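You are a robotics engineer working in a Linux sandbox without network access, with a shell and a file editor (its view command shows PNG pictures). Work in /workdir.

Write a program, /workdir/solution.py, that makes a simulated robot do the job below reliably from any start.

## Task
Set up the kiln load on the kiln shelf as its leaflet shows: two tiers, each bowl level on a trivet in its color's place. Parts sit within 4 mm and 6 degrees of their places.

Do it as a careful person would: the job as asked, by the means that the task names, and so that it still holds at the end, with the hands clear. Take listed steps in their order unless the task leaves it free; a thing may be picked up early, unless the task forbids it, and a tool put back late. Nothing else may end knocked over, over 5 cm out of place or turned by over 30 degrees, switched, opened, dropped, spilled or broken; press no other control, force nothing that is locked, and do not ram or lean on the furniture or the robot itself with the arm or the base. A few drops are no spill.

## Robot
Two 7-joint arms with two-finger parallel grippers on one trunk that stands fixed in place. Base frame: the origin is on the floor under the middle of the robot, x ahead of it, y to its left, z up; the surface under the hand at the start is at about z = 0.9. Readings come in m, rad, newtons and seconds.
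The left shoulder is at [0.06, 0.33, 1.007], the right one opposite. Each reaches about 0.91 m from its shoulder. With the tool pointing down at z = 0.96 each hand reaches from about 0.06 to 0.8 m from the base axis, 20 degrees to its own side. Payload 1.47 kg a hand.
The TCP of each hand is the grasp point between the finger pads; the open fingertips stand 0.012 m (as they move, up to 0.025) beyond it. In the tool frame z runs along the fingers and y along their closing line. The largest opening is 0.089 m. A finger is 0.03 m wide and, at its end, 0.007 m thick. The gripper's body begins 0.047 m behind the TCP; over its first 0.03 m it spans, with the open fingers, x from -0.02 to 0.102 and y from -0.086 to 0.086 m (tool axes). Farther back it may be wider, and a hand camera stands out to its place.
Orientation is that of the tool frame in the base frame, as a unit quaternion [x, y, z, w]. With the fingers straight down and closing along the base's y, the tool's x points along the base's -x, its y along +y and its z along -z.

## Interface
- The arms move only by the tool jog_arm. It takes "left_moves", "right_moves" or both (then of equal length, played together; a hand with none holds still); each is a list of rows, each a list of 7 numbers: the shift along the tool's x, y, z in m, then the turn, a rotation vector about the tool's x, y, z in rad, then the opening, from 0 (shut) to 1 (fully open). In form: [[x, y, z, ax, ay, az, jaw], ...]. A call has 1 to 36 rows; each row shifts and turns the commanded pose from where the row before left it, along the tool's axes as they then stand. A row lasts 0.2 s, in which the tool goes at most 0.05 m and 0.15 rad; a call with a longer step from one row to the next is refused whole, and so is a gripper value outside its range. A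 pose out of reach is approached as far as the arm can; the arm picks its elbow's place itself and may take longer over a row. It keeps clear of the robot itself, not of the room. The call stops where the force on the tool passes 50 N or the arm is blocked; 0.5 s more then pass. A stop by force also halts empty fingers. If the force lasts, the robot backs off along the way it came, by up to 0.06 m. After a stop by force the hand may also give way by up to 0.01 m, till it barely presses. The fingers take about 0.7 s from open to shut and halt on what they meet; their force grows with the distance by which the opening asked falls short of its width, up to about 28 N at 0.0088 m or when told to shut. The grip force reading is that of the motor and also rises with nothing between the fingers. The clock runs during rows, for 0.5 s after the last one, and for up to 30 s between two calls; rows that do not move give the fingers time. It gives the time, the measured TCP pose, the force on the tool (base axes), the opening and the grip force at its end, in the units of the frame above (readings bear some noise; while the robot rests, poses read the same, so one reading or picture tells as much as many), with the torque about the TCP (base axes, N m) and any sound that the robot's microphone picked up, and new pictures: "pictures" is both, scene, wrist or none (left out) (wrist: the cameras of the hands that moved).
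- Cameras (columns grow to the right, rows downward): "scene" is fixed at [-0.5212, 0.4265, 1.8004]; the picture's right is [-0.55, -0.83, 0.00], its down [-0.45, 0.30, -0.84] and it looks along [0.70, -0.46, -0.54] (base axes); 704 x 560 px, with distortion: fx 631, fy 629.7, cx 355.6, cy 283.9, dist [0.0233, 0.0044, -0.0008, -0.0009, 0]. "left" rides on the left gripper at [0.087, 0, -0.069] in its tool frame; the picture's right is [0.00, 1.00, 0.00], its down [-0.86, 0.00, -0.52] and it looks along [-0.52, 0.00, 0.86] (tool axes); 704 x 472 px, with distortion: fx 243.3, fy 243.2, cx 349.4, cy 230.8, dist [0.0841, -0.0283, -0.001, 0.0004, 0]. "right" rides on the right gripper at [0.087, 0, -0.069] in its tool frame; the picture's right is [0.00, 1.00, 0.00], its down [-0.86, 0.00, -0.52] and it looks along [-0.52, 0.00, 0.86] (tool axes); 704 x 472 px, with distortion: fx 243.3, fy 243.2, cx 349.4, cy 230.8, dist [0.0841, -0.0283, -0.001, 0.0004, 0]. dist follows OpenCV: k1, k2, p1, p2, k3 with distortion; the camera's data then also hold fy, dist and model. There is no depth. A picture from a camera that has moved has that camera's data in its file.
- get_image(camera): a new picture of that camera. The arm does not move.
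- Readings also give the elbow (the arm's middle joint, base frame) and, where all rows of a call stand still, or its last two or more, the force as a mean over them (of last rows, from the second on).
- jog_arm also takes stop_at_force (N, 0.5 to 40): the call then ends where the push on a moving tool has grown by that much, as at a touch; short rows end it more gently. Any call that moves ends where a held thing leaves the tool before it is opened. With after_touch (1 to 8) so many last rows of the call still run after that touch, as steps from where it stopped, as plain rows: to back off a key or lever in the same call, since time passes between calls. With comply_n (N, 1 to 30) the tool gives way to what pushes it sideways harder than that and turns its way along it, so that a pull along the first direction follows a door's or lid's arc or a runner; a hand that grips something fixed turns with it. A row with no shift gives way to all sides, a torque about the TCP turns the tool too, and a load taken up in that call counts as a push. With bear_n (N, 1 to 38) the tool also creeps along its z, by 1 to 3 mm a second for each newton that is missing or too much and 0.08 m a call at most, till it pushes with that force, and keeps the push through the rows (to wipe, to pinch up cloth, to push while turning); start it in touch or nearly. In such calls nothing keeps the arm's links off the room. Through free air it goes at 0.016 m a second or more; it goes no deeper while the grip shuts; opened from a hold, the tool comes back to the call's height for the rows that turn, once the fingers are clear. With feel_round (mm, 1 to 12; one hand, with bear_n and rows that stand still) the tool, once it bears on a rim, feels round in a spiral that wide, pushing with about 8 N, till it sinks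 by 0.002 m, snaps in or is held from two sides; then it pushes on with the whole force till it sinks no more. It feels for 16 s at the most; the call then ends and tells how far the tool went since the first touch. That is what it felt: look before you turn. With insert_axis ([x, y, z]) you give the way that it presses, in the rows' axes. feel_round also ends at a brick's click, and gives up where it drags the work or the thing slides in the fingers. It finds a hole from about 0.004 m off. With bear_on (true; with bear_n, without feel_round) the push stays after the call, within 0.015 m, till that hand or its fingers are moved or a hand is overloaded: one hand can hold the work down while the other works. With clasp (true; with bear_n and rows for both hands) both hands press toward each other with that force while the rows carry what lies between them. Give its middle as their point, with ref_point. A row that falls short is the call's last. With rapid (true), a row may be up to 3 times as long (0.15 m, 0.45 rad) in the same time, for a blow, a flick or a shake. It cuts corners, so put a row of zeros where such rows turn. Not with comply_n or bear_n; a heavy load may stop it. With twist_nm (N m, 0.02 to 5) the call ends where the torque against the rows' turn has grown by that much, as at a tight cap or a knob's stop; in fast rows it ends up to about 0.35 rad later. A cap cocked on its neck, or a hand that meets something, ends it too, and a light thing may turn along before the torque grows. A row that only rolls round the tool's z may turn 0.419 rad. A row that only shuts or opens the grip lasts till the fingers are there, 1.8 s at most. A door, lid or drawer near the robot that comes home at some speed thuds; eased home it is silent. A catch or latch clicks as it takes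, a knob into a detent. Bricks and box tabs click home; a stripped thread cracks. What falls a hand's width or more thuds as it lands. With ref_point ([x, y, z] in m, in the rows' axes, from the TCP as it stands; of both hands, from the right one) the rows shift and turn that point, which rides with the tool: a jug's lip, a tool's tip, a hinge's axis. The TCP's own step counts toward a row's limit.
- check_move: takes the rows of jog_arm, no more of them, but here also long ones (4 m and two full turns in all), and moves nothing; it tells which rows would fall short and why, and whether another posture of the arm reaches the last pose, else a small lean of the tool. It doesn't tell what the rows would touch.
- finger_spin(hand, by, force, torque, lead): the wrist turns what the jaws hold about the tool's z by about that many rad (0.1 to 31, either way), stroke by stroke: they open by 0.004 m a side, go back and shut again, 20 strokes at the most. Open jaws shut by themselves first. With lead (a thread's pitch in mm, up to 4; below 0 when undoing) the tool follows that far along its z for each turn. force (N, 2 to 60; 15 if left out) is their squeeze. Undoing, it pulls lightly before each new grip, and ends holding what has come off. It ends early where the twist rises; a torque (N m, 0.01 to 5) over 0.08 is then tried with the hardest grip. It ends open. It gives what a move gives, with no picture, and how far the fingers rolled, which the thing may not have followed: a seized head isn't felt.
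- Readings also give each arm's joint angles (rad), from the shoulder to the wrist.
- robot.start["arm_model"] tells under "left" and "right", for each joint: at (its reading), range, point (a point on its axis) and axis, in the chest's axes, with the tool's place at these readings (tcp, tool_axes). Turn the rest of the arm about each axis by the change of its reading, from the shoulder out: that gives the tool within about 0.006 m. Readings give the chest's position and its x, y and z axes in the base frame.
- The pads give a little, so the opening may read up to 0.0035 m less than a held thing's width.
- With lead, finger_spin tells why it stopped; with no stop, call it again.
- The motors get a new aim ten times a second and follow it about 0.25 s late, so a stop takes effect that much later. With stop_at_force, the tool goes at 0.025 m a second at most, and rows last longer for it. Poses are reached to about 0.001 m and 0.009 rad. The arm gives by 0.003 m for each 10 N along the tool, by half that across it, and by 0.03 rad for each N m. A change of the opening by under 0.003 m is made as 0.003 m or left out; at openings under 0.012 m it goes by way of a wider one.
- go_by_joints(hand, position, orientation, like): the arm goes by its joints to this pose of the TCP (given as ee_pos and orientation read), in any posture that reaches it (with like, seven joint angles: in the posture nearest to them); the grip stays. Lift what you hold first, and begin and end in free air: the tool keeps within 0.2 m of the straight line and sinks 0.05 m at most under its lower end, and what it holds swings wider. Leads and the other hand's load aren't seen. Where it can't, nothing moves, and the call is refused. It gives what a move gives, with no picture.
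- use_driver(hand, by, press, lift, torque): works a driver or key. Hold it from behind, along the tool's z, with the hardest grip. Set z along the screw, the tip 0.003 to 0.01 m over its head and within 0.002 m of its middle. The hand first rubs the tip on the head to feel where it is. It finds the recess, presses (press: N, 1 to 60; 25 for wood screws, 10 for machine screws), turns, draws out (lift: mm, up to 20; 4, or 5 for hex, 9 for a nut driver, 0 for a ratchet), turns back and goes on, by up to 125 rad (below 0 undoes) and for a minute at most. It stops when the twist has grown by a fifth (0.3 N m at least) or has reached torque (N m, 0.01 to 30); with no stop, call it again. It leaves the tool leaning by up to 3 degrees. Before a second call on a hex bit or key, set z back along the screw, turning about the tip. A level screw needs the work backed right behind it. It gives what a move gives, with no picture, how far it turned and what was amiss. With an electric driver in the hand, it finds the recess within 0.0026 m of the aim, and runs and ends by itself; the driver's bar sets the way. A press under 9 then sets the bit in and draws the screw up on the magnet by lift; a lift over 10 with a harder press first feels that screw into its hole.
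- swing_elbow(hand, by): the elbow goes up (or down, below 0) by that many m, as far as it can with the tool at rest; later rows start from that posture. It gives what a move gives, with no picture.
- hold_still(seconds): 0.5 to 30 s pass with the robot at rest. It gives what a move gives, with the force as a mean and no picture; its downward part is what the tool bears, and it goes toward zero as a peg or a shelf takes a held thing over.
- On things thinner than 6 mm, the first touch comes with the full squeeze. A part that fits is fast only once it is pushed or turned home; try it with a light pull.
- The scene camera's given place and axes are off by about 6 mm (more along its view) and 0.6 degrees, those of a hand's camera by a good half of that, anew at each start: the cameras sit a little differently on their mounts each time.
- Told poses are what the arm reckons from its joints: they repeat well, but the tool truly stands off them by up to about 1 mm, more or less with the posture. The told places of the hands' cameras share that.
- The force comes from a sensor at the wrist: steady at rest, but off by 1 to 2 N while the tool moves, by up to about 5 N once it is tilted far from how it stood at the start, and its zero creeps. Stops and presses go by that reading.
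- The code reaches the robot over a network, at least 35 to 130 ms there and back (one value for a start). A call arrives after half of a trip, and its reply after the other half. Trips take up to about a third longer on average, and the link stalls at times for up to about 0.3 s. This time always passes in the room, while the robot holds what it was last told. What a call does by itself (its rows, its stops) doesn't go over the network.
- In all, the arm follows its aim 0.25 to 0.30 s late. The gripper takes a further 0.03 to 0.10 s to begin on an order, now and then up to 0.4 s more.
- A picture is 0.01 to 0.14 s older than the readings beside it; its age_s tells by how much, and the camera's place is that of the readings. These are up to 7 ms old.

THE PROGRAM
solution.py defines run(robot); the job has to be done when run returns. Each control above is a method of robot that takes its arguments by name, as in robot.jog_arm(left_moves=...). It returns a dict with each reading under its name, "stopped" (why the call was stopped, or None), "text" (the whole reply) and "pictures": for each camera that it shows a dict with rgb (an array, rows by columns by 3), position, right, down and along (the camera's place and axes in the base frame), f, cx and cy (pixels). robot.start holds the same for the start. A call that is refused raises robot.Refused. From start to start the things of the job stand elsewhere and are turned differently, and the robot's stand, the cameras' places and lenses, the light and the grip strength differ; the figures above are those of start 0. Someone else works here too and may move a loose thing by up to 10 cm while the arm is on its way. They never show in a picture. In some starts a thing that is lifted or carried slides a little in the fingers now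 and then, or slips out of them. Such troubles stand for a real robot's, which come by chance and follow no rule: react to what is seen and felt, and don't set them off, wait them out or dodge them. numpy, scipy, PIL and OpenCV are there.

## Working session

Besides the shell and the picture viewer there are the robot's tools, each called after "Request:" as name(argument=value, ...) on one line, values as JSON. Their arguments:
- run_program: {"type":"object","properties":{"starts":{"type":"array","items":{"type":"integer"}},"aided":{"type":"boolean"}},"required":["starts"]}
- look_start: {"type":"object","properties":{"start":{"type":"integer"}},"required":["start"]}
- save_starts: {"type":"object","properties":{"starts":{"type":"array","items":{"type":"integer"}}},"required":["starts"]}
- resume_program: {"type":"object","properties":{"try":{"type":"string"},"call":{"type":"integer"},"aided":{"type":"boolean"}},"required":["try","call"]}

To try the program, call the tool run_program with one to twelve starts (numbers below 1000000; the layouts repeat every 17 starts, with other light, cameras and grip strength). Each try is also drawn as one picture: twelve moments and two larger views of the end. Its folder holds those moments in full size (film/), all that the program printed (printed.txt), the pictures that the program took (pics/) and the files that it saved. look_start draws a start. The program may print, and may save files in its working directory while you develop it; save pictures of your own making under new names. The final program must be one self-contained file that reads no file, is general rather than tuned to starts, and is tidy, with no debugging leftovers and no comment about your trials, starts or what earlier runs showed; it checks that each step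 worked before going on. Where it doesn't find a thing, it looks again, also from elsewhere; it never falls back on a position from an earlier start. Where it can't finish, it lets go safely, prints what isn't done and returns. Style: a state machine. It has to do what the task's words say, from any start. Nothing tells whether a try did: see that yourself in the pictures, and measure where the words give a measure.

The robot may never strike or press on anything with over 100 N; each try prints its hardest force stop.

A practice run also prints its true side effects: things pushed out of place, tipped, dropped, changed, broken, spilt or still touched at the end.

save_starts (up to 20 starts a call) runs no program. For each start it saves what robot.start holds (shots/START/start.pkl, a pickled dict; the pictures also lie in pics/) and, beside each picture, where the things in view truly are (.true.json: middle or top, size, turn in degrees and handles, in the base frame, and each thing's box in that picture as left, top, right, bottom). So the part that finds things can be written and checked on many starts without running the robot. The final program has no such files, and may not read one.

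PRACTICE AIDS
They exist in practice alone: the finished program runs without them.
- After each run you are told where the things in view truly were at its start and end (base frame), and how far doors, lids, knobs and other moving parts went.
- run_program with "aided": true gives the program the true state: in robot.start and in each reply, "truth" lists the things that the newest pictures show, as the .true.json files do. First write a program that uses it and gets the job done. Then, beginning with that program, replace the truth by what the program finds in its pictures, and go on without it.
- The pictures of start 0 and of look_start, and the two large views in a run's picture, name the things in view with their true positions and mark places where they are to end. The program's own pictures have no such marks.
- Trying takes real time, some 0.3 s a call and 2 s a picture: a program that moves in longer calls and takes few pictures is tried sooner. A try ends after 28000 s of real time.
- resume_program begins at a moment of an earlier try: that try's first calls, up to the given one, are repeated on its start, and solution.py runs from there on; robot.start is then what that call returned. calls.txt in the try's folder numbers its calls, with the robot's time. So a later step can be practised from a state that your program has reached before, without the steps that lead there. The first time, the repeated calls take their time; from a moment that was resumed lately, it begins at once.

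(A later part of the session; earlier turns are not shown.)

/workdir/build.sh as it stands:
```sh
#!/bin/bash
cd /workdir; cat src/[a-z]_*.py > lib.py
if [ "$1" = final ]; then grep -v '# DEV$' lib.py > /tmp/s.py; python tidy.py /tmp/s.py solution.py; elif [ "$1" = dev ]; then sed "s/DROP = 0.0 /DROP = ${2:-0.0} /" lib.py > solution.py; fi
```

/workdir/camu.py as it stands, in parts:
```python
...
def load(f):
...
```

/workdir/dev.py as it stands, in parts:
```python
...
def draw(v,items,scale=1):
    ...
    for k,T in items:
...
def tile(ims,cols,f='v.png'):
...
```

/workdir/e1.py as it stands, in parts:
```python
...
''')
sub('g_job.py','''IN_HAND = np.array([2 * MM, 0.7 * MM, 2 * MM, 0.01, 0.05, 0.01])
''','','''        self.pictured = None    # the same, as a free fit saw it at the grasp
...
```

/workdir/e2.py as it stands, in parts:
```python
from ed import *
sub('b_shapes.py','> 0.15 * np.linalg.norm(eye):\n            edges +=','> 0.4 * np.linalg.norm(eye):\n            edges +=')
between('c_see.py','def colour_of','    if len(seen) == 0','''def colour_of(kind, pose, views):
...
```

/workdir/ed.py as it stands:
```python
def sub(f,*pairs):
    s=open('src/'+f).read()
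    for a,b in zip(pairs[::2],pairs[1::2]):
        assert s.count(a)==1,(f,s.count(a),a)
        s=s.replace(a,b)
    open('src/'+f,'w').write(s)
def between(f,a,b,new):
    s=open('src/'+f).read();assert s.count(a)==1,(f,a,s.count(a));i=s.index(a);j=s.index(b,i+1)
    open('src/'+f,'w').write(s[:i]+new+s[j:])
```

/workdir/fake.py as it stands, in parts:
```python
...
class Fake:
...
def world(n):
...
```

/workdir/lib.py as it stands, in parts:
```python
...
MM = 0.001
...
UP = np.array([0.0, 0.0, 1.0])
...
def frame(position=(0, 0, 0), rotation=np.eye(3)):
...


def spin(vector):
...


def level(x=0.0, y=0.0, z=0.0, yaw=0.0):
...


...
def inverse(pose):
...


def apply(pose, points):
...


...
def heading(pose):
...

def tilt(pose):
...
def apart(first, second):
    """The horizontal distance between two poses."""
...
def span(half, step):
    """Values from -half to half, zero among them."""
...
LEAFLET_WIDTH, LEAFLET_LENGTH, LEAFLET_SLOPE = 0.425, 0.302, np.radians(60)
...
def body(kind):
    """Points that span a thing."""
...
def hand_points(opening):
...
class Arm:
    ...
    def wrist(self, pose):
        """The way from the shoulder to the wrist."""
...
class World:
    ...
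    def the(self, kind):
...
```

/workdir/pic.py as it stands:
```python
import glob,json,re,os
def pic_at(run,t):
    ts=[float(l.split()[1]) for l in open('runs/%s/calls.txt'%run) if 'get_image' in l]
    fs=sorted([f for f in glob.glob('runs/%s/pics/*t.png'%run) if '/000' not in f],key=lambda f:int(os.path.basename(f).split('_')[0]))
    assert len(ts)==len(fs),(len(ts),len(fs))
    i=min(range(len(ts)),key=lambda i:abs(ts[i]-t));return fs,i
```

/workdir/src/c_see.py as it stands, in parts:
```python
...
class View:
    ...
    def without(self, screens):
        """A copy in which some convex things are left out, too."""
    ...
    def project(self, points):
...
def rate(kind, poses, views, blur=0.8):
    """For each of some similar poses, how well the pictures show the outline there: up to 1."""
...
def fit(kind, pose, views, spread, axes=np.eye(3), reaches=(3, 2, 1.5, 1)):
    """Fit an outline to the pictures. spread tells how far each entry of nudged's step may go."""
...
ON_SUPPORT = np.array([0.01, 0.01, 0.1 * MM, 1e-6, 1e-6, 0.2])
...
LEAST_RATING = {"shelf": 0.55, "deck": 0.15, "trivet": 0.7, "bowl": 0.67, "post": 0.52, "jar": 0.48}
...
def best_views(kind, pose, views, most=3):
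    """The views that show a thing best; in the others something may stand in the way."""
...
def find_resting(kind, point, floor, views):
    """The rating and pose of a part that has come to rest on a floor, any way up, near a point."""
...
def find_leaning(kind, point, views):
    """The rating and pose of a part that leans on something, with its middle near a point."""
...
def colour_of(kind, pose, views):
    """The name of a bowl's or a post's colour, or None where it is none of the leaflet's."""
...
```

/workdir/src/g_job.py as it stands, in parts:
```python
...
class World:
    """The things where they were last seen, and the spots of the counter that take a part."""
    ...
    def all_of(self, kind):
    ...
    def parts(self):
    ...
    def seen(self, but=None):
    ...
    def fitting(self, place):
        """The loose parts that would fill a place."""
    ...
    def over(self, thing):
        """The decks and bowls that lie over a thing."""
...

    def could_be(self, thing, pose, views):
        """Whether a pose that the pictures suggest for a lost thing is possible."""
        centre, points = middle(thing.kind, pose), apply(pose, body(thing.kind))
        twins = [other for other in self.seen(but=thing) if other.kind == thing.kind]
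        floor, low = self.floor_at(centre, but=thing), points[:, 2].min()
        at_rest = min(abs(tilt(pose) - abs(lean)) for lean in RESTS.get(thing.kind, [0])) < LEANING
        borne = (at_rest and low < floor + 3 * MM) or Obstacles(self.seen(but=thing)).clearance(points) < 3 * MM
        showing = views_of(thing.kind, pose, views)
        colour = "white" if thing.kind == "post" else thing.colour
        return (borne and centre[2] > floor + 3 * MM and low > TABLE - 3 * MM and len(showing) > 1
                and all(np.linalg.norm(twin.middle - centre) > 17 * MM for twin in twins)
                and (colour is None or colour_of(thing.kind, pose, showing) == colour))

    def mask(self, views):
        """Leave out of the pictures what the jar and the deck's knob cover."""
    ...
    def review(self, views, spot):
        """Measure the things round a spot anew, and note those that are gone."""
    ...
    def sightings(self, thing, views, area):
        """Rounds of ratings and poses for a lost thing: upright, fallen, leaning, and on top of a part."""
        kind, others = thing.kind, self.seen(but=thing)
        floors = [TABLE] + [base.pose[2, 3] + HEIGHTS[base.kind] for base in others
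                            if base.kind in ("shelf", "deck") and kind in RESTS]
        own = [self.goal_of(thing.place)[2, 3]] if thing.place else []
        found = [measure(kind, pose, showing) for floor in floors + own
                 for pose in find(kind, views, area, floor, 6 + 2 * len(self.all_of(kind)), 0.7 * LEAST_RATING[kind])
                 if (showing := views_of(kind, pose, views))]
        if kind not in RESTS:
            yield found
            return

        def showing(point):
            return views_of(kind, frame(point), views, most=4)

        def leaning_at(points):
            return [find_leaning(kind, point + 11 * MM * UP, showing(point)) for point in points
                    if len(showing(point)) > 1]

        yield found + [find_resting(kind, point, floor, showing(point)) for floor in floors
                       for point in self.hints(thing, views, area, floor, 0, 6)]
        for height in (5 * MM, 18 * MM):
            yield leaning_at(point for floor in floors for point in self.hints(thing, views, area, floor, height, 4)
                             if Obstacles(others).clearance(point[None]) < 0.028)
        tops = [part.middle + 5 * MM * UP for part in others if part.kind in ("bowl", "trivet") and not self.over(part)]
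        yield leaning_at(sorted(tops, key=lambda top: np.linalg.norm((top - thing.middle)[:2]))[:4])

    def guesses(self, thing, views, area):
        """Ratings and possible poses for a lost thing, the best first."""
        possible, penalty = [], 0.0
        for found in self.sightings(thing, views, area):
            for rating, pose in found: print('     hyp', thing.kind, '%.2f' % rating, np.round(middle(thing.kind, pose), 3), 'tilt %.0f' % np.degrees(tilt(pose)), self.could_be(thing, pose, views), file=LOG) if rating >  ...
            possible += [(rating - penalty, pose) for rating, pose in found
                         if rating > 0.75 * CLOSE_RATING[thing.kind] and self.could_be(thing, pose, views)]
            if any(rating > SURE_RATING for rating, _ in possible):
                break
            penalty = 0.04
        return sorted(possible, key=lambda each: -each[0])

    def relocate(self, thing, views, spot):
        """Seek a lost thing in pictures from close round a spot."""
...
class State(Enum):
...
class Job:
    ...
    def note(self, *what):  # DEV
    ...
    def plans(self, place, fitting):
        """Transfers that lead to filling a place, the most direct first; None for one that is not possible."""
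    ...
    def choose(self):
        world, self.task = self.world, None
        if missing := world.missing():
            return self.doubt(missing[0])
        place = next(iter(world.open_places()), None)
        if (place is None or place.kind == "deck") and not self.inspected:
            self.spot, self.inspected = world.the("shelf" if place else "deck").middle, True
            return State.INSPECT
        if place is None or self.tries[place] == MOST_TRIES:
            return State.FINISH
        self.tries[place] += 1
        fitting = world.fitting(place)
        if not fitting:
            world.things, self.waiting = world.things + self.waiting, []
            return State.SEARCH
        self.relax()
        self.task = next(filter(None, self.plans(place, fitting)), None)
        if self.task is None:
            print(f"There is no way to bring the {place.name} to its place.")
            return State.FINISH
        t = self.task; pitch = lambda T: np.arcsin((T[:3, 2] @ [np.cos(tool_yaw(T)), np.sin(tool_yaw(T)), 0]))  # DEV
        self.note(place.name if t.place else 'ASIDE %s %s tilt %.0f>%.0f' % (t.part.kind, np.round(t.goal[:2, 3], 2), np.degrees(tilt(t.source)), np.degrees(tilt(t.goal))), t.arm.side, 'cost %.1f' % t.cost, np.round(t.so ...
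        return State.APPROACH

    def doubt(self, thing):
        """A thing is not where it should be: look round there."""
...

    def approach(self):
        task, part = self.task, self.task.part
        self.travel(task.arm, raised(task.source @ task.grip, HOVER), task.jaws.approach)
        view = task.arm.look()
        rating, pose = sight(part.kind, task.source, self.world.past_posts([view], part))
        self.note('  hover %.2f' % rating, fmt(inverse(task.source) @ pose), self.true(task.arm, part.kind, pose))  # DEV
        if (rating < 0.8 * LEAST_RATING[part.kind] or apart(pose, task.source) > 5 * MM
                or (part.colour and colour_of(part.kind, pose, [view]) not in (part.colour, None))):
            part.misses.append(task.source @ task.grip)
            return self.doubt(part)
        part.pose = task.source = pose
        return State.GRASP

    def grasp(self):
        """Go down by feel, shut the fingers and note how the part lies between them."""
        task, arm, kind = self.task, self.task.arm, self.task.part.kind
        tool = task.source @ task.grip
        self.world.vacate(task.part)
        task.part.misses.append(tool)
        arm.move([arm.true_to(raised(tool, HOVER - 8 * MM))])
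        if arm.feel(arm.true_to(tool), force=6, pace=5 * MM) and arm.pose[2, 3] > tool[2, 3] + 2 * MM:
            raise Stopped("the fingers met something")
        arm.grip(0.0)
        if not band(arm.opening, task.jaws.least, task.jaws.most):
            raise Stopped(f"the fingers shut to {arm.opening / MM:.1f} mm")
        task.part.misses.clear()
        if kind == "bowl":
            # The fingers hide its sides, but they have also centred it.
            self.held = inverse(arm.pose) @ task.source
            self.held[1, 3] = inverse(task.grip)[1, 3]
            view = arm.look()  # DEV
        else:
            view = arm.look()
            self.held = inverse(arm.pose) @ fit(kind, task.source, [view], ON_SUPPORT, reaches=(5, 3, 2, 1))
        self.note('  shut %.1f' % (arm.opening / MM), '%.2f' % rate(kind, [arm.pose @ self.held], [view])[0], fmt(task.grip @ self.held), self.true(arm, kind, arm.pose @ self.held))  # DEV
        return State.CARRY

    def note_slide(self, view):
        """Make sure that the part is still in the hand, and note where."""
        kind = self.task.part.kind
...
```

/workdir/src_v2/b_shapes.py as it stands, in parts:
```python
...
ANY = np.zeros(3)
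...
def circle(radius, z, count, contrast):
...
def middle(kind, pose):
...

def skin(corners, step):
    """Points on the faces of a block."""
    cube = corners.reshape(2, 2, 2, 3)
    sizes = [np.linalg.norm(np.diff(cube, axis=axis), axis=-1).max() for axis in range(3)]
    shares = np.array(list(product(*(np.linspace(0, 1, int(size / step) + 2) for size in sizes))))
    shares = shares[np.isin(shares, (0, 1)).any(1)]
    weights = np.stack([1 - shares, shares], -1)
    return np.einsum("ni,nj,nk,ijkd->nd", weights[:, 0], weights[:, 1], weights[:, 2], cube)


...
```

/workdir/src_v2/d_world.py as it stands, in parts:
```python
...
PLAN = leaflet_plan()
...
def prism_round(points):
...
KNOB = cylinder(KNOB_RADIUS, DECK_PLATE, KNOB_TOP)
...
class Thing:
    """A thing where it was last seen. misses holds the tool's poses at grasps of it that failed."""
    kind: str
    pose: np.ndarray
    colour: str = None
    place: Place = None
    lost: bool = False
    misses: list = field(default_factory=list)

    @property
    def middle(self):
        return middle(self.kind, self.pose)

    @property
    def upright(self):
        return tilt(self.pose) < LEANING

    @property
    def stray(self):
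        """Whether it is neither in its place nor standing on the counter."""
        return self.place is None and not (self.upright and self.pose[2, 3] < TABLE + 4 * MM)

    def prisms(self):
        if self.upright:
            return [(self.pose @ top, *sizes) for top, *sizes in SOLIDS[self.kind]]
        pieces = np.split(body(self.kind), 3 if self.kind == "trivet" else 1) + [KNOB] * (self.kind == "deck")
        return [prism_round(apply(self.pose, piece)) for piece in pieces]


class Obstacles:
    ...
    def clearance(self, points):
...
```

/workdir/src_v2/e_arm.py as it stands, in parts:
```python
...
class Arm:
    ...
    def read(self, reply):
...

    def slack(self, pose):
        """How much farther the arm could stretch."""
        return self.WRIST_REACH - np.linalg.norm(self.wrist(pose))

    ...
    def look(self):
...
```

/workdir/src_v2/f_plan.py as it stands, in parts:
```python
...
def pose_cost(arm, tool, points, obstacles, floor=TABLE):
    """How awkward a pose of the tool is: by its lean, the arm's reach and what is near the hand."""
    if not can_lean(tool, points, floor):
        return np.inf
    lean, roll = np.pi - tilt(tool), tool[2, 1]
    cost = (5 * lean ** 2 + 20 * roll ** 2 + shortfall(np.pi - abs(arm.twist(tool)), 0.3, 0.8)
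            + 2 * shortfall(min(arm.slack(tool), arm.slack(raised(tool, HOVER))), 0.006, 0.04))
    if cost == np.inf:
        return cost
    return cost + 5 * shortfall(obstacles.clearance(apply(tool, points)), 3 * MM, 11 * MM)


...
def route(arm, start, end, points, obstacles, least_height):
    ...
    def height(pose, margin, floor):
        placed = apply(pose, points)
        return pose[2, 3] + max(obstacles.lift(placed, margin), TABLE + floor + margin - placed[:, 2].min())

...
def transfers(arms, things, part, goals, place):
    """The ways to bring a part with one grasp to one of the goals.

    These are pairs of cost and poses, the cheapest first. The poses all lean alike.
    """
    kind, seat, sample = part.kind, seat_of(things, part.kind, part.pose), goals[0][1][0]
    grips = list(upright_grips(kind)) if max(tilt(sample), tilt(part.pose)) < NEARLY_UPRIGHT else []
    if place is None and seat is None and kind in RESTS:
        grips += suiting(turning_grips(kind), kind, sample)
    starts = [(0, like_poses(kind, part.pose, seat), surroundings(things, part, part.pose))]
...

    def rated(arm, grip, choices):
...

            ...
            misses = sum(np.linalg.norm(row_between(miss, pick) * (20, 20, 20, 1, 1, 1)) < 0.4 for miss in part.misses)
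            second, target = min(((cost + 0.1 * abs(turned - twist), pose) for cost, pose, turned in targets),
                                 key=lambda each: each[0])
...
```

View /workdir/v.png

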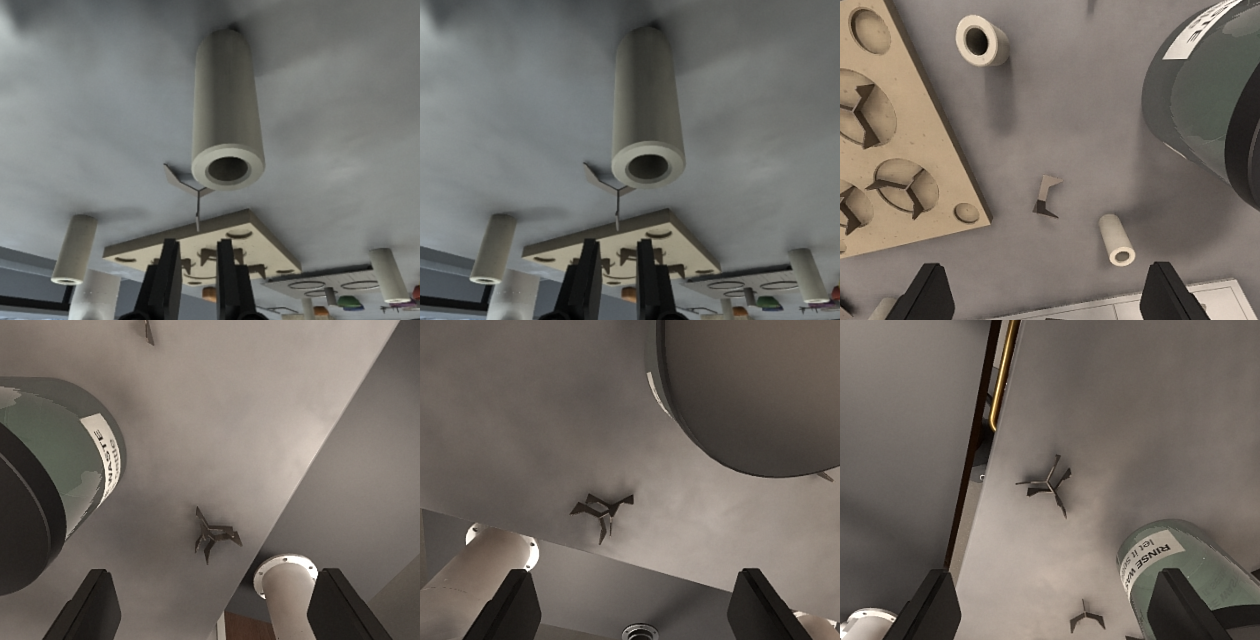

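```bash
cd /workdir && python rw.py 027_start11 | head -3; python rw.py 027_start9 >/dev/null; awk '$1>765 && $1<771' runs/027_start11/elbow.txt; cat > t49.py <<'E'
from rw import *
w,cams=pickle.load(open('/tmp/w_027_start11.pkl','rb'))
st=pickle.load(open('shots/11/start.pkl','rb'));m=st['arm_model']['left'];print({k:(v if k!='joints' else len(v)) for k,v in m.items()})
l=[x for x in open('runs/027_start11/elbow.txt') if 769<float(x.split()[0])<771][0];q=[float(x) for x in l.split('|')[2].split()]
T=frame(st['chest position']);P=[]
for j,a in zip(m['joints'],q):
    p=np.array(j['point']);P.append(apply(T,p));T=T@frame(p,spin(np.array(j['axis'])*(a-j['at'])))@frame(-p)
tool=T@frame(m['tcp'],np.array(m['tool_axes']).T)
lf=w.the('leaflet').pose;print('leaflet',lf[:3,3],heading(lf))
L=apply(lf,[(s*np.cos(LEAFLET_SLOPE),y,s*np.sin(LEAFLET_SLOPE)) for s in np.linspace(0,LEAFLET_LENGTH,60) for y in span(LEAFLET_WIDTH/2,.005)]);J=apply(w.the('jar').pose,body('jar'))
d=lambda p,S:np.linalg.norm(S-p,axis=1).min()
for p in P+[tool[:3,3]]:print(p,'leaf %.3f jar %.3f'%(d(p,L),d(p,J)),apply(inverse(tool),p))
print('hand',min(d(p,L) for p in apply(tool,hand_points(.002))),min(d(p,J) for p in apply(tool,hand_points(.002))))
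class R:start=st
a=Arm(R,'left');print(a.shoulder+a.wrist(tool))
for s in np.linspace(0,1,6):p=P[5]+s*(P[3]-P[5]);print(p,'leaf %.3f jar %.3f'%(d(p,L),d(p,J)))
E
python t49.py; grep -h shut runs/02[57]*/log.txt | awk '{k=($3<5)?"trivet":($3<17)?"deck":($3<30)?"post":"bowl"; print k,$4}' | sort | awk '{if(n[$1]++<6)printf "%s %s; ",$1,$2}'
```

```text
shelf None [ 0.453 -0.194  0.907]
leaflet None [ 0.691 -0.063  1.036]
jar None [0.469 0.1   0.963]
770.2 left 0.597 -0.148 0.996 | 0.2909 0.3392 1.194 | -0.243 0.799 1.094 1.772 -0.36 0.157 -0.792 | 1.74 0.95 0.138
{'at': [0.50423, -0.23143, 0.22881, 1.47201, 0.05515, 1.89525, -2.39721], 'range': [[-3.05433, 3.05433], [-2.02458, 2.05949], [-3.05433, 3.05433], [-0.05236, 3.15905], [-3.05433, 3.05433], [-1.65806, 3.10669], [-3.05433, 3.05433]], 'point': [[0.06, 0.33, 0.0], [0.06, 0.33, 0.0], [0.0011, 0.3625, 0.2852], [0.039, 0.328, 0.2969], [0.2567, 0.1216, 0.4793], [0.2567, 0.1216, 0.4793], [0.3126, 0.0701, 0.3823]], 'axis': [[0.0, 0.0, -1.0], [0.4831, 0.8756, 0.0], [0.2009, -0.1108, -0.9733], [0.6638, 0.7461, 0.052], [-0.6971, 0.6424, -0.3184], [0.6777, 0.7353, -0.0002], [0.0005, -0.0001, 1.0]], 'slides': [False, False, False, False, False, False, False], 'tcp': [0.3125, 0.0701, 0.2325], 'tool_axes': [[-1.0, 0.0002, 0.0005], [0.0002, 1.0, 0.0001], [-0.0005, 0.0001, -1.0]]}
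bowl 0.41; bowl 0.42; bowl 0.52; bowl 0.56; bowl 0.59; bowl 0.60; deck 0.71; deck 0.71; deck 0.73; deck 0.74; deck 0.74; deck 0.76; post 0.47; post 0.49; post 0.51; post 0.54; post 0.56; post 0.56; trivet 0.16; trivet 0.28; trivet 0.57; trivet 0.57; trivet 0.57; trivet 0.57; Traceback (most recent call last):
  File "/workdir/t49.py", line 6, in <module>
    for j,a in zip(m['joints'],q):
                   ~^^^^^^^^^^
KeyError: 'joints'
```

```bash
cd /workdir && sed -i "s/;print({k.*$//; s/for j,a in zip(m\['joints'\],q):/for j,a in zip([dict(point=p,axis=x,at=t) for p,x,t in zip(m['point'],m['axis'],m['at'])],q):/" t49.py && python t49.py
```

```text
leaflet [ 0.6911 -0.0629  0.9049] 0.004354522718204867
[0.0601 0.3302 1.0071] leaf 0.664 jar 0.420 [-0.2398  0.4311 -0.5231]
[0.0601 0.3302 1.0071] leaf 0.664 jar 0.420 [-0.2398  0.4311 -0.5231]
[0.2639 0.3807 1.2115] leaf 0.572 jar 0.352 [-0.1317  0.1777 -0.623 ]
[0.2914 0.3395 1.1942] leaf 0.526 jar 0.301 [-0.1219  0.1625 -0.5736]
[0.4808 0.0651 1.084 ] leaf 0.271 jar 0.060 [-0.0534  0.0542 -0.2468]
[0.4808 0.0651 1.084 ] leaf 0.271 jar 0.060 [-0.0534  0.0542 -0.2468]
[ 0.5549 -0.0333  1.0823] leaf 0.207 jar 0.124 [-0.      0.     -0.1498]
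[ 0.5972 -0.1476  0.9953] leaf 0.127 jar 0.229 [0. 0. 0.]
hand 0.10067398106188463 0.05168528989590568
[0.4675 0.053  1.0939]
[0.4808 0.0651 1.084 ] leaf 0.271 jar 0.060
[0.4429 0.12   1.106 ] leaf 0.315 jar 0.083
[0.405  0.1748 1.128 ] leaf 0.360 jar 0.114
[0.3672 0.2297 1.1501] leaf 0.411 jar 0.170
[0.3293 0.2846 1.1721] leaf 0.467 jar 0.234
[0.2914 0.3395 1.1942] leaf 0.526 jar 0.301
```

```bash
cd /workdir && grep -l "def hand_points" src/* && python - <<'E'
from ed import sub,between
sub('b_shapes.py','''def skin(corners''','''# The underside of the wrist, from the middle of its joint, in the base's axes.
WRIST_POINTS = np.vstack([circle(radius, z, 12, ANY)[:, :3]
                          for radius, z in ((0.03, -0.08), (0.06, -0.06), (0.08, -0.03))])


def skin(corners''')
s=open('src/b_shapes.py').read().replace(''')))]


# The underside''',''')))]
# The underside''');open('src/b_shapes.py','w').write(s)
sub('e_arm.py','''    def slack(self''','''    def bulk(self, pose, points):
        """Where points of the tool frame lie; a leaning hand brings the wrist low, which then counts too."""
        placed = apply(pose, points)
        if tilt(pose) > np.pi - 0.5:
            return placed
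        return np.vstack([placed, self.shoulder + self.wrist(pose) + WRIST_POINTS])

    def slack(self''')
sub('f_plan.py','obstacles.clearance(apply(tool, points))','obstacles.clearance(arm.bulk(tool, points))',
'placed = apply(pose, points)','placed = arm.bulk(pose, points)',
'''            second, target = min(''','''            if misses > 2:
                continue
            second, target = min(''')
sub('d_world.py','''    """A thing where it was last seen. misses holds the tool's poses at grasps of it that failed."""
''','''    """A thing where it was last seen."""
''','''    misses: list = field(default_factory=list)
''','''    misses: list = field(default_factory=list)  # the tool's poses at grasps of it that failed
    doubted: np.ndarray = None                  # where it was when a hand over it did not make it out
''','''        pieces = np.split(body(self.kind), 3 if self.kind == "trivet" else 1) + [KNOB] * (self.kind == "deck")
        return [prism_round(apply(self.pose, piece)) for piece in pieces]
''','''        return [prism_round(piece) for piece in self.pieces()]
''','''    def prisms(self):
''','''    def pieces(self):
        """The points of each of its convex pieces."""
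        pieces = np.split(body(self.kind), 3 if self.kind == "trivet" else 1) + [KNOB] * (self.kind == "deck")
        return [apply(self.pose, piece) for piece in pieces]

    def prisms(self):
''')
sub('g_job.py','''        if self.task is None:
            print(f"There''','''        if self.task is None and any(part.misses for part in world.parts()):
            for part in world.parts():
                part.misses.clear()
            return State.CHOOSE
        if self.task is None:
            print(f"There''',
'''    def approach(self):
''','''    def approach(self):
        """Look at the part from over it. Where that view is poor, a look from all sides has to confirm it."""
''',
'''        twins = [other for other in self.seen(but=thing) if other.kind == thing.kind]
        floor, low''','''        floor, low''',
'''                and all(np.linalg.norm(twin.middle - centre) > 17 * MM for twin in twins)
''','''                and self.is_new(thing, pose, showing)
''','''    def could_be(self''','''    def is_new(self, thing, pose, views):
        """Whether pictures show more at a pose than the known things of that kind. Trivets can lie in each other."""
        twins = [piece for other in self.seen(but=thing) if other.kind == thing.kind
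                 and np.linalg.norm(other.middle - middle(thing.kind, pose)) < 17 * MM for piece in other.pieces()]
        return not twins or (thing.kind == "trivet"
                             and rate("trivet", [pose], [view.without(twins) for view in views])[0] > 0.55)

    def could_be(self''')
between('g_job.py','        if (rating < 0.8 * LEAST_RATING[part.kind] or apart','    def grasp(self):','''        slid = np.linalg.norm(middle(part.kind, pose) - part.middle)
        if (rating > 0.8 * LEAST_RATING[part.kind] and slid < (5 if part.upright else 3) * MM
                and (part.colour is None or colour_of(part.kind, pose, [view]) in (part.colour, None))):
            part.pose = task.source = pose
        elif part.doubted is None or np.linalg.norm(part.doubted - part.middle) > 2 * MM:
            part.misses.append(task.source @ task.grip)
            part.doubted = part.middle
            return self.doubt(part)
        part.doubted = None
        return State.GRASP

''')
between('g_job.py','''        if kind == "bowl":
            # The fingers hide''',"        self.note('  shut",'''        self.held = inverse(arm.pose) @ task.source
        if kind == "bowl":
            # The fingers hide its sides, but they have also centred it.
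            self.held[1, 3] = inverse(task.grip)[1, 3]
            view = arm.look()  # DEV
        else:
            view = arm.look()
            pose = fit(kind, task.source, [view], ON_SUPPORT, reaches=(5, 3, 2, 1))
            if task.part.upright or rate(kind, [pose], [view])[0] > 0.7 * LEAST_RATING[kind]:
                self.held = inverse(arm.pose) @ pose
''')
E
./build.sh dev 0.4; cat > t50.py <<'E'
from rw import *
from pic import *
lib.LOG=sys.stdout
run='027_start9';w,cams=pickle.load(open('/tmp/w_%s.pkl'%run,'rb'))
print([np.round(t.middle[:2],3).tolist() for t in w.all_of('trivet')])
fs,i=pic_at(run,149);vs=[load(f,cams) for f in fs[i-3:i+1]];w.mask(vs)
t=max(w.all_of('trivet'),key=lambda t:t.middle[1]);t.lost=True;t.pose=level(.286,.161,.9)
o=World.is_new
def is_new(s,thing,pose,views):
    tw=[p for other in s.seen(but=thing) if other.kind==thing.kind and np.linalg.norm(other.middle-middle(thing.kind,pose))<.017 for p in other.pieces()]
    if tw:print('   NEW? %.2f'%rate('trivet',[pose],[v.without(tw) for v in views])[0],middle('trivet',pose),round(np.degrees(tilt(pose))))
    return o(s,thing,pose,views)
World.is_new=is_new
w.review(vs,t.middle);w.relocate(t,vs,t.middle)
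from fake import Fake
job=Job(Fake(9));job.world=w;job.make_room=lambda a:0
task=next(filter(None,job.plans(PLAN[1],w.fitting(PLAN[1]))),None);print(task and (task.cost,task.part is t,task.place and 1,task.goal[:3,3]))
E
python t50.py | grep -v -E "free|hyp" | uniq; grep -B8 -A6 "shut 1.5 0.16" runs/02[57]*/log.txt | cut -c1-150 | grep -v -E "free|hyp|review"
```

```text
src/b_shapes.py
[[0.279, 0.185], [0.282, 0.033], [0.287, 0.287], [0.538, 0.187], [0.479, 0.015], [0.382, 0.036], [0.57, -0.005]]
   review trivet  0.01 [-2.6 8.1 -0.0|0.0 0.0 0.0]  LOST
   review trivet  0.85 [-4.2 -3.3 -0.0|-0.0 0.0 -4.7]  
   NEW? 0.00 [0.3827 0.0355 0.91  ] 0
   NEW? 0.00 [0.3821 0.036  0.9107] 2
   NEW? 0.00 [0.2813 0.1808 0.9099] 0
   NEW? 0.00 [0.3824 0.0358 0.9104] 1
   NEW? 0.00 [0.2813 0.1808 0.9099] 0
   NEW? 0.00 [0.3824 0.0358 0.9104] 1
(np.float64(2.979755807597751), False, None, array([ 0.2726, -0.0488,  0.9   ]))
runs/025_start14/log.txt-  594   shut 1.5 0.75 [0.1 0.3 0.1|-0.0 -0.1 0.1] T<-0.0 -0.6 -0.1|-0.3 t0>
runs/025_start14/log.txt-  599   held 1.5 0.86 [0.0 0.0 -0.0|0.0 0.0 0.0] T<-0.2 -1.1 0.1|-0.3 t0>
runs/025_start14/log.txt-  599   base deck 0.47 [0.7 0.1 -0.0|0.0 0.0 0.0] T<-0.5 -0.3 0.0|0.3 t0>
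runs/025_start14/log.txt-  607   touch [-0.1 0.3 -0.6|-0.1 0.0 0.2] [0.3, 0.1, 0.5] T<-0.0 -0.0 -0.7|0.3 t0>
runs/025_start14/log.txt-  609   base deck 0.50 [-0.1 -0.0 -0.0|0.0 0.0 0.1] T<-0.4 -0.3 0.0|0.3 t0>
runs/025_start14/log.txt-  609   check 0.86 [-0.7 0.3 0.0|-0.0 0.0 0.0] T<0.5 -0.2 -0.7|0.2 t0>
runs/025_start14/log.txt-  609 trivet for the white bowl left cost 7.1 [0.38  0.152] pitch 0.45 0.45
runs/025_start14/log.txt-  616   hover 0.79 [0.4 -0.4 -0.0|0.0 0.0 0.0] T[[0.417, -0.048, 0.921], 0]
runs/025_start14/log.txt:  620   shut 1.5 0.16 [-0.2 -0.5 -0.3|-0.1 -0.2 -0.3] T[[0.417, -0.048, 0.921], 0]
runs/025_start14/log.txt-  623 STOP carry: forced drop
runs/025_start14/log.txt-  623   recover [0.37  0.046 1.065] 0.0361
runs/025_start14/log.txt-  641 INSPECT [0.391 0.07  0.91 ] left 4
runs/025_start14/log.txt-  641   truth [('trivet', [0.473, -0.053, 0.921], 0), ('trivet', [0.417, -0.048, 0.921], 0), ('trivet', [0.425, -0.039, 0.975
```

```bash
cd /workdir && python - <<'E'
from ed import sub,between
sub('g_job.py','''        yield found + [find_resting(''','''        def on_top_of(part):
            point, twin = part.middle + 16 * MM * UP, part.kind == kind == "trivet"
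            if not twin:
                return find_leaning(kind, point, showing(point))
            _, pose = find_leaning(kind, point - 8 * MM * UP, [view.without(part.pieces()) for view in showing(point)])
            return rate(kind, [pose], best_views(kind, pose, showing(point)))[0], pose

        yield found + [find_resting(''')
between('g_job.py','        tops = [part.middle','    def guesses(self','''        below = [part for part in others if part.kind in ("bowl", "trivet") and not self.over(part)
                 and len(showing(part.middle + 16 * MM * UP)) > 1]
        yield [on_top_of(part) for part in sorted(below, key=lambda part: apart(part.pose, thing.pose))[:4]]

''')
E
./build.sh dev 0.4; sed -i 's/^t=max/f=min(w.all_of("trivet"),key=lambda t:np.linalg.norm(t.middle[:2]-(.282,.033)));f.place=PLAN[0];f.pose=w.goal_of(PLAN[0])\nt=max/' t50.py; cat >> t50.py <<'E'
ims=[]
for v in vs:
    c=v.project(t.middle[None])[0].astype(int)*3;ims.append(draw(v,[('trivet',t.pose)],3)[c[1]-150:c[1]+150,c[0]-150:c[0]+150])
tile(ims,4)
E
python t50.py | grep -v -E "free|hyp" | uniq
```

```text
[[0.279, 0.185], [0.282, 0.033], [0.287, 0.287], [0.538, 0.187], [0.479, 0.015], [0.382, 0.036], [0.57, -0.005]]
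   review trivet  0.85 [-4.2 -3.3 -0.0|-0.0 0.0 -4.7]  
   NEW? 0.00 [0.3827 0.0355 0.91  ] 0
   NEW? 0.00 [0.3821 0.036  0.9107] 2
   NEW? 0.00 [0.2813 0.1808 0.9099] 0
   NEW? 0.82 [0.2691 0.1901 0.9137] 21
   found trivet  0.75 [0.269 0.19  0.914] tilt 21 from [0.286 0.161 0.91 ]
(np.float64(7.9081359370811555), False, None, array([0.3086, 0.0952, 0.9   ]))
```

View /workdir/v.png

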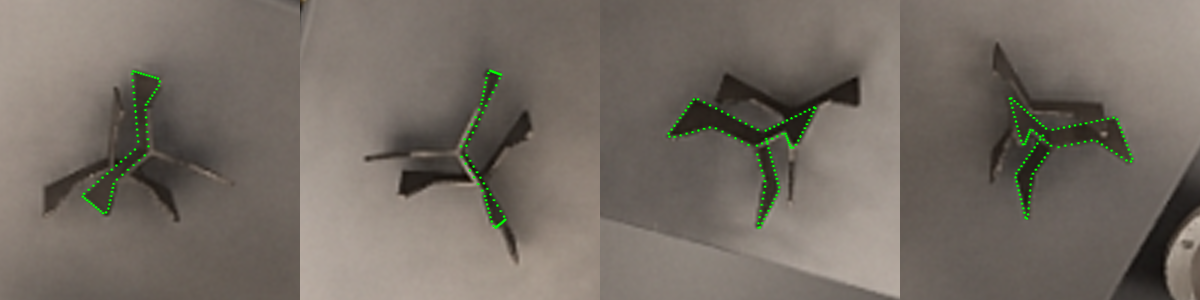

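Request:
run_program(starts=[11,9,1,5,12,16], aided=true)

```text
start 11: the program ran to its end; ended at 683 s after 460 calls; force stops 0; side effects: none; picture: runs/028_start11/film.png
truly, at the start (base frame, m): kiln shelf middle [0.454, -0.194, 0.907], turned -89.0 degrees; kiln post middle [0.406, -0.049, 0.927], turned -136.0 degrees; kiln post middle [0.579, 0.013, 0.927], turned -162.0 degrees; kiln post middle [0.494, -0.563, 0.927], turned 168.0 degrees; kiln post middle [0.633, -0.275, 0.927], turned 170.0 degrees; steel deck middle [0.559, -0.417, 0.92], turned -84.0 degrees; wing trivet middle [0.31, -0.02, 0.91], turned -88.0 degrees; red enamel bowl middle [0.698, -0.514, 0.91], turned 161.0 degrees; wing trivet middle [0.37, 0.04, 0.91], turned 98.0 degrees; yellow enamel bowl middle [0.7, -0.425, 0.91], turned -83.0 degrees; wing trivet middle [0.633, -0.081, 0.91], turned -156.0 degrees; green enamel bowl middle [0.574, -0.58, 0.91], turned -178.0 degrees; wing trivet middle [0.564, 0.161, 0.91], turned -166.0 degrees; blue enamel bowl middle [0.578, -0.648, 0.91], turned 63.0 degrees; wing trivet middle [0.385, 0.191, 0.91], turned 11.0 degrees; orange enamel bowl middle [0.495, -0.722, 0.91], turned -180.0 degrees
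truly, at the end (base frame, m): kiln shelf middle [0.454, -0.194, 0.907], turned -89.0 degrees; kiln post middle [0.382, -0.267, 0.936], turned -165.0 degrees; kiln post middle [0.527, -0.265, 0.936], turned 168.0 degrees; kiln post middle [0.381, -0.122, 0.936], turned -132.0 degrees; steel deck middle [0.454, -0.194, 0.975], turned -89.0 degrees; wing trivet middle [0.426, -0.147, 0.975], turned 31.0 degrees; yellow enamel bowl middle [0.487, -0.227, 0.929], turned -112.0 degrees; wing trivet middle [0.427, -0.231, 0.975], turned 31.0 degrees; blue enamel bowl middle [0.422, -0.227, 0.929], turned 108.0 degrees; wing trivet middle [0.427, -0.228, 0.921], turned -90.0 degrees; orange enamel bowl middle [0.502, -0.194, 0.983], turned -119.0 degrees; wing trivet middle [0.499, -0.188, 0.975], turned 32.0 degrees; purple enamel bowl middle [0.43, -0.154, 0.983], turned 67.0 degrees; white enamel bowl middle [0.431, -0.236, 0.983], turned 18.0 degrees; firing fork middle [0.37, -0.585, 0.911], turned -86.0 degrees; firebrick scrap middle [0.57, -0.742, 0.902], turned -70.0 degrees
Trouble in CARRY: forced drop
Trouble in CARRY: stopped in row 10 (right hand): the held thing left the tool
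The kiln load is set up.

start 9: the program ran to its end; ended at 720 s after 465 calls; force stops 0; side effects: none; picture: runs/028_start9/film.png
truly, at the start (base frame, m): kiln shelf middle [0.427, -0.14, 0.907], turned -90.0 degrees; kiln post middle [0.539, 0.071, 0.927], turned -168.0 degrees; kiln post middle [0.553, -0.13, 0.927], turned -139.0 degrees; kiln post middle [0.572, -0.086, 0.927], turned 74.0 degrees; kiln post middle [0.595, -0.228, 0.927], turned 86.0 degrees; steel deck middle [0.496, -0.361, 0.92], turned -90.0 degrees; wing trivet middle [0.273, 0.183, 0.91], turned 113.0 degrees; red enamel bowl middle [0.51, -0.607, 0.91], turned -87.0 degrees; wing trivet middle [0.277, 0.036, 0.91], turned 62.0 degrees; yellow enamel bowl middle [0.641, -0.331, 0.91], turned 83.0 degrees; wing trivet middle [0.481, 0.021, 0.91], turned -26.0 degrees; green enamel bowl middle [0.505, -0.527, 0.91], turned 165.0 degrees; wing trivet middle [0.565, 0.0, 0.91], turned 55.0 degrees; blue enamel bowl middle [0.583, -0.581, 0.91], turned 85.0 degrees; wing trivet middle [0.535, 0.193, 0.91], turned 29.0 degrees; orange enamel bowl middle [0.645, -0.654, 0.91], turned -100.0 degrees
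truly, at the end (base frame, m): kiln shelf middle [0.427, -0.14, 0.907], turned -90.0 degrees; kiln post middle [0.5, -0.211, 0.936], turned 177.0 degrees; kiln post middle [0.357, -0.213, 0.936], turned -139.0 degrees; kiln post middle [0.355, -0.069, 0.936], turned 90.0 degrees; steel deck middle [0.427, -0.141, 0.975], turned -90.0 degrees; wing trivet middle [0.472, -0.136, 0.975], turned 30.0 degrees; yellow enamel bowl middle [0.46, -0.173, 0.929], turned 143.0 degrees; wing trivet middle [0.4, -0.173, 0.921], turned -89.0 degrees; wing trivet middle [0.458, -0.168, 0.921], turned 31.0 degrees; blue enamel bowl middle [0.394, -0.174, 0.929], turned 132.0 degrees; wing trivet middle [0.4, -0.095, 0.975], turned 31.0 degrees; orange enamel bowl middle [0.475, -0.14, 0.983], turned -25.0 degrees; purple enamel bowl middle [0.403, -0.1, 0.983], turned 66.0 degrees; wing trivet middle [0.401, -0.178, 0.975], turned 30.0 degrees; white enamel bowl middle [0.403, -0.184, 0.983], turned -94.0 degrees; firing fork middle [0.32, -0.535, 0.911], turned -86.0 degrees
Trouble in CARRY: forced drop
The kiln load is set up.

start 1: the program ran to its end; ended at 734 s after 406 calls; force stops 0; side effects: none; picture: runs/028_start1/film.png
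truly, at the start (base frame, m): kiln shelf middle [0.543, -0.105, 0.907], turned -93.0 degrees; kiln post middle [0.679, -0.195, 0.927], turned -174.0 degrees; kiln post middle [0.406, -0.089, 0.927], turned 162.0 degrees; kiln post middle [0.423, 0.055, 0.927], turned -105.0 degrees; kiln post middle [0.569, 0.062, 0.927], turned -112.0 degrees; steel deck middle [0.638, -0.325, 0.92], turned -92.0 degrees; wing trivet middle [0.489, 0.033, 0.91], turned -122.0 degrees; red enamel bowl middle [0.656, -0.571, 0.91], turned 109.0 degrees; wing trivet middle [0.723, 0.185, 0.91], turned 32.0 degrees; yellow enamel bowl middle [0.713, -0.089, 0.91], turned 125.0 degrees; wing trivet middle [0.682, -0.003, 0.91], turned -110.0 degrees; green enamel bowl middle [0.645, -0.49, 0.91], turned 94.0 degrees; wing trivet middle [0.625, 0.084, 0.91], turned -164.0 degrees; blue enamel bowl middle [0.778, -0.33, 0.91], turned -58.0 degrees; wing trivet middle [0.421, 0.165, 0.91], turned 140.0 degrees; orange enamel bowl middle [0.798, -0.487, 0.91], turned -17.0 degrees
truly, at the end (base frame, m): kiln shelf middle [0.543, -0.105, 0.907], turned -93.0 degrees; kiln post middle [0.679, -0.195, 0.927], turned -174.0 degrees; kiln post middle [0.406, -0.089, 0.927], turned 162.0 degrees; kiln post middle [0.423, 0.055, 0.927], turned -105.0 degrees; kiln post middle [0.569, 0.062, 0.927], turned -112.0 degrees; steel deck middle [0.638, -0.325, 0.92], turned -92.0 degrees; wing trivet middle [0.574, -0.078, 0.921], turned 147.0 degrees; red enamel bowl middle [0.643, -0.493, 0.924], turned 154.0 degrees; wing trivet middle [0.723, 0.185, 0.91], turned 32.0 degrees; yellow enamel bowl middle [0.713, -0.089, 0.91], turned 125.0 degrees; wing trivet middle [0.682, -0.003, 0.91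], turned -110.0 degrees; green enamel bowl middle [0.643, -0.487, 0.91], turned 101.0 degrees; wing trivet middle [0.625, 0.084, 0.91], turned -164.0 degrees; blue enamel bowl middle [0.778, -0.33, 0.91], turned -58.0 degrees; wing trivet middle [0.571, -0.144, 0.921], turned 148.0 degrees; orange enamel bowl middle [0.798, -0.487, 0.91], turned -17.0 degrees
Trouble in CARRY: forced drop
A thing that the job needs is not to be found.
Not done: red bowl, yellow bowl, green bowl, blue bowl, back left post, back right post, front left post, front right post, deck, trivet for the orange bowl, trivet for the purple bowl, trivet for the white bowl, orange bowl, purple bowl, white bowl

start 5: the program ran to its end; ended at 1024 s after 636 calls; force stops 0; side effects: none; picture: runs/028_start5/film.png
truly, at the start (base frame, m): kiln shelf middle [0.51, -0.062, 0.907], turned -90.0 degrees; kiln post middle [0.467, 0.079, 0.927], turned -52.0 degrees; kiln post middle [0.56, 0.078, 0.927], turned 171.0 degrees; kiln post middle [0.386, -0.161, 0.927], turned 105.0 degrees; kiln post middle [0.514, -0.442, 0.927], turned 88.0 degrees; steel deck middle [0.6, -0.26, 0.92], turned -90.0 degrees; wing trivet middle [0.367, -0.092, 0.91], turned 131.0 degrees; red enamel bowl middle [0.734, -0.522, 0.91], turned 25.0 degrees; wing trivet middle [0.383, 0.121, 0.91], turned -52.0 degrees; yellow enamel bowl middle [0.739, -0.194, 0.91], turned 60.0 degrees; wing trivet middle [0.618, 0.072, 0.91], turned -5.0 degrees; green enamel bowl middle [0.584, -0.396, 0.91], turned -161.0 degrees; wing trivet middle [0.625, 0.173, 0.91], turned -148.0 degrees; blue enamel bowl middle [0.665, -0.432, 0.91], turned -177.0 degrees; wing trivet middle [0.629, 0.244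, 0.91], turned -104.0 degrees; orange enamel bowl middle [0.748, -0.308, 0.91], turned -127.0 degrees
truly, at the end (base frame, m): kiln shelf middle [0.51, -0.062, 0.907], turned -90.0 degrees; kiln post middle [0.437, 0.01, 0.936], turned -52.0 degrees; kiln post middle [0.438, -0.134, 0.936], turned 154.0 degrees; kiln post middle [0.582, -0.134, 0.936], turned 105.0 degrees; steel deck middle [0.511, -0.061, 0.975], turned -90.0 degrees; yellow enamel bowl middle [0.542, -0.093, 0.929], turned 120.0 degrees; wing trivet middle [0.556, -0.057, 0.975], turned 30.0 degrees; wing trivet middle [0.474, -0.099, 0.921], turned 150.0 degrees; blue enamel bowl middle [0.478, -0.095, 0.929], turned -117.0 degrees; wing trivet middle [0.493, -0.104, 0.975], turned -91.0 degrees; orange enamel bowl middle [0.558, -0.06, 0.983], turned 38.0 degrees; wing trivet middle [0.493, -0.019, 0.975], turned -90.0 degrees; purple enamel bowl middle [0.487, -0.02, 0.983], turned 127.0 degrees; wing trivet middle [0.539, -0.099, 0.921], turned 150.0 degrees; white enamel bowl middle [0.489, -0.103, 0.983], turned 36.0 degrees; firing fork middle [0.42, -0.435, 0.911], turned -86.0 degrees
Trouble in CARRY: forced drop
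Trouble in CARRY: forced drop
The kiln load is set up.

start 12: the program ran to its end; ended at 802 s after 531 calls; force stops 0; side effects: none; picture: runs/028_start12/film.png
truly, at the start (base frame, m): kiln shelf middle [0.515, -0.145, 0.907], turned -90.0 degrees; kiln post middle [0.442, 0.033, 0.927], turned -92.0 degrees; kiln post middle [0.687, 0.142, 0.927], turned 61.0 degrees; kiln post middle [0.669, -0.121, 0.927], turned 28.0 degrees; kiln post middle [0.686, 0.024, 0.927], turned -76.0 degrees; steel deck middle [0.585, -0.387, 0.92], turned -91.0 degrees; wing trivet middle [0.361, 0.0, 0.91], turned 58.0 degrees; red enamel bowl middle [0.526, -0.658, 0.91], turned -72.0 degrees; wing trivet middle [0.403, 0.113, 0.91], turned -155.0 degrees; yellow enamel bowl middle [0.668, -0.241, 0.91], turned 10.0 degrees; wing trivet middle [0.581, 0.261, 0.91], turned 52.0 degrees; green enamel bowl middle [0.372, -0.231, 0.91], turned -158.0 degrees; wing trivet middle [0.658, -0.05, 0.91], turned -124.0 degrees; blue enamel bowl middle [0.738, -0.615, 0.91], turned 138.0 degrees; wing trivet middle [0.508, -0.005, 0.91], turned -128.0 degrees; orange enamel bowl middle [0.601, -0.545, 0.91], turned 166.0 degrees
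truly, at the end (base frame, m): kiln shelf middle [0.515, -0.145, 0.907], turned -90.0 degrees; kiln post middle [0.443, -0.074, 0.936], turned 31.0 degrees; kiln post middle [0.587, -0.216, 0.936], turned 29.0 degrees; kiln post middle [0.443, -0.217, 0.936], turned -91.0 degrees; steel deck middle [0.515, -0.144, 0.975], turned -90.0 degrees; wing trivet middle [0.489, -0.108, 0.975], turned 150.0 degrees; yellow enamel bowl middle [0.548, -0.18, 0.929], turned -6.0 degrees; wing trivet middle [0.488, -0.181, 0.975], turned 31.0 degrees; blue enamel bowl middle [0.481, -0.178, 0.929], turned -102.0 degrees; orange enamel bowl middle [0.562, -0.144, 0.983], turned -119.0 degrees; wing trivet middle [0.553, -0.178, 0.921], turned -90.0 degrees; purple enamel bowl middle [0.491, -0.103, 0.983], turned 137.0 degrees; wing trivet middle [0.559, -0.138, 0.975], turned 30.0 degrees; white enamel bowl middle [0.492, -0.186, 0.983], turned 42.0 degrees; firing fork middle [0.42, -0.535, 0.911], turned -86.0 degrees; firebrick scrap middle [0.62, -0.692, 0.902], turned -70.0 degrees
Trouble in CARRY: forced drop
The kiln load is set up.

start 16: the program ran to its end; ended at 463 s after 260 calls; force stops 0; side effects: none; picture: runs/028_start16/film.png
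truly, at the start (base frame, m): kiln shelf middle [0.463, -0.004, 0.907], turned 3.0 degrees; kiln post middle [0.619, 0.22, 0.927], turned 169.0 degrees; kiln post middle [0.74, 0.199, 0.927], turned 68.0 degrees; kiln post middle [0.713, 0.148, 0.927], turned 179.0 degrees; kiln post middle [0.536, 0.129, 0.927], turned -139.0 degrees; steel deck middle [0.637, -0.205, 0.92], turned -87.0 degrees; wing trivet middle [0.461, 0.138, 0.91], turned 178.0 degrees; red enamel bowl middle [0.723, -0.438, 0.91], turned -114.0 degrees; wing trivet middle [0.686, 0.081, 0.91], turned -17.0 degrees; yellow enamel bowl middle [0.775, -0.201, 0.91], turned 88.0 degrees; wing trivet middle [0.655, 0.156, 0.91], turned -13.0 degrees; green enamel bowl middle [0.581, -0.366, 0.91], turned 40.0 degrees; wing trivet middle [0.647, -0.001, 0.91], turned 13.0 degrees; blue enamel bowl middle [0.796, -0.473, 0.91], turned -102.0 degrees; wing trivet middle [0.438, 0.263, 0.91], turned -40.0 degrees; orange enamel bowl middle [0.655, -0.377, 0.91], turned -90.0 degrees
truly, at the end (base frame, m): kiln shelf middle [0.463, -0.004, 0.907], turned 3.0 degrees; kiln post middle [0.619, 0.22, 0.927], turned 169.0 degrees; kiln post middle [0.74, 0.199, 0.927], turned 68.0 degrees; kiln post middle [0.713, 0.148, 0.927], turned 179.0 degrees; kiln post middle [0.536, 0.129, 0.927], turned -139.0 degrees; steel deck middle [0.637, -0.205, 0.92], turned -87.0 degrees; wing trivet middle [0.424, 0.025, 0.921], turned 123.0 degrees; red enamel bowl middle [0.427, 0.027, 0.929], turned -140.0 degrees; wing trivet middle [0.686, 0.081, 0.91], turned -17.0 degrees; yellow enamel bowl middle [0.852, -0.205, 0.91], turned 88.0 degrees; wing trivet middle [0.502, -0.039, 0.921], turned -117.0 degrees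; green enamel bowl middle [0.581, -0.366, 0.91], turned 40.0 degrees; wing trivet middle [0.49, 0.028, 0.921], turned 123.0 degrees; blue enamel bowl middle [0.796, -0.473, 0.91], turned -102.0 degrees; wing trivet middle [0.437, -0.041, 0.921], turned -118.0 degrees; orange enamel bowl middle [0.655, -0.377, 0.91], turned -90.0 degrees
Trouble in CARRY: there is no clear way
Trouble in CARRY: there is no clear way
Trouble in CARRY: there is no clear way
Trouble in CARRY: there is no clear way
Trouble in CARRY: there is no clear way
Not done: yellow bowl, green bowl, blue bowl, back left post, back right post, front left post, front right post, deck, trivet for the orange bowl, trivet for the purple bowl, trivet for the white bowl, orange bowl, purple bowl, white bowl
```

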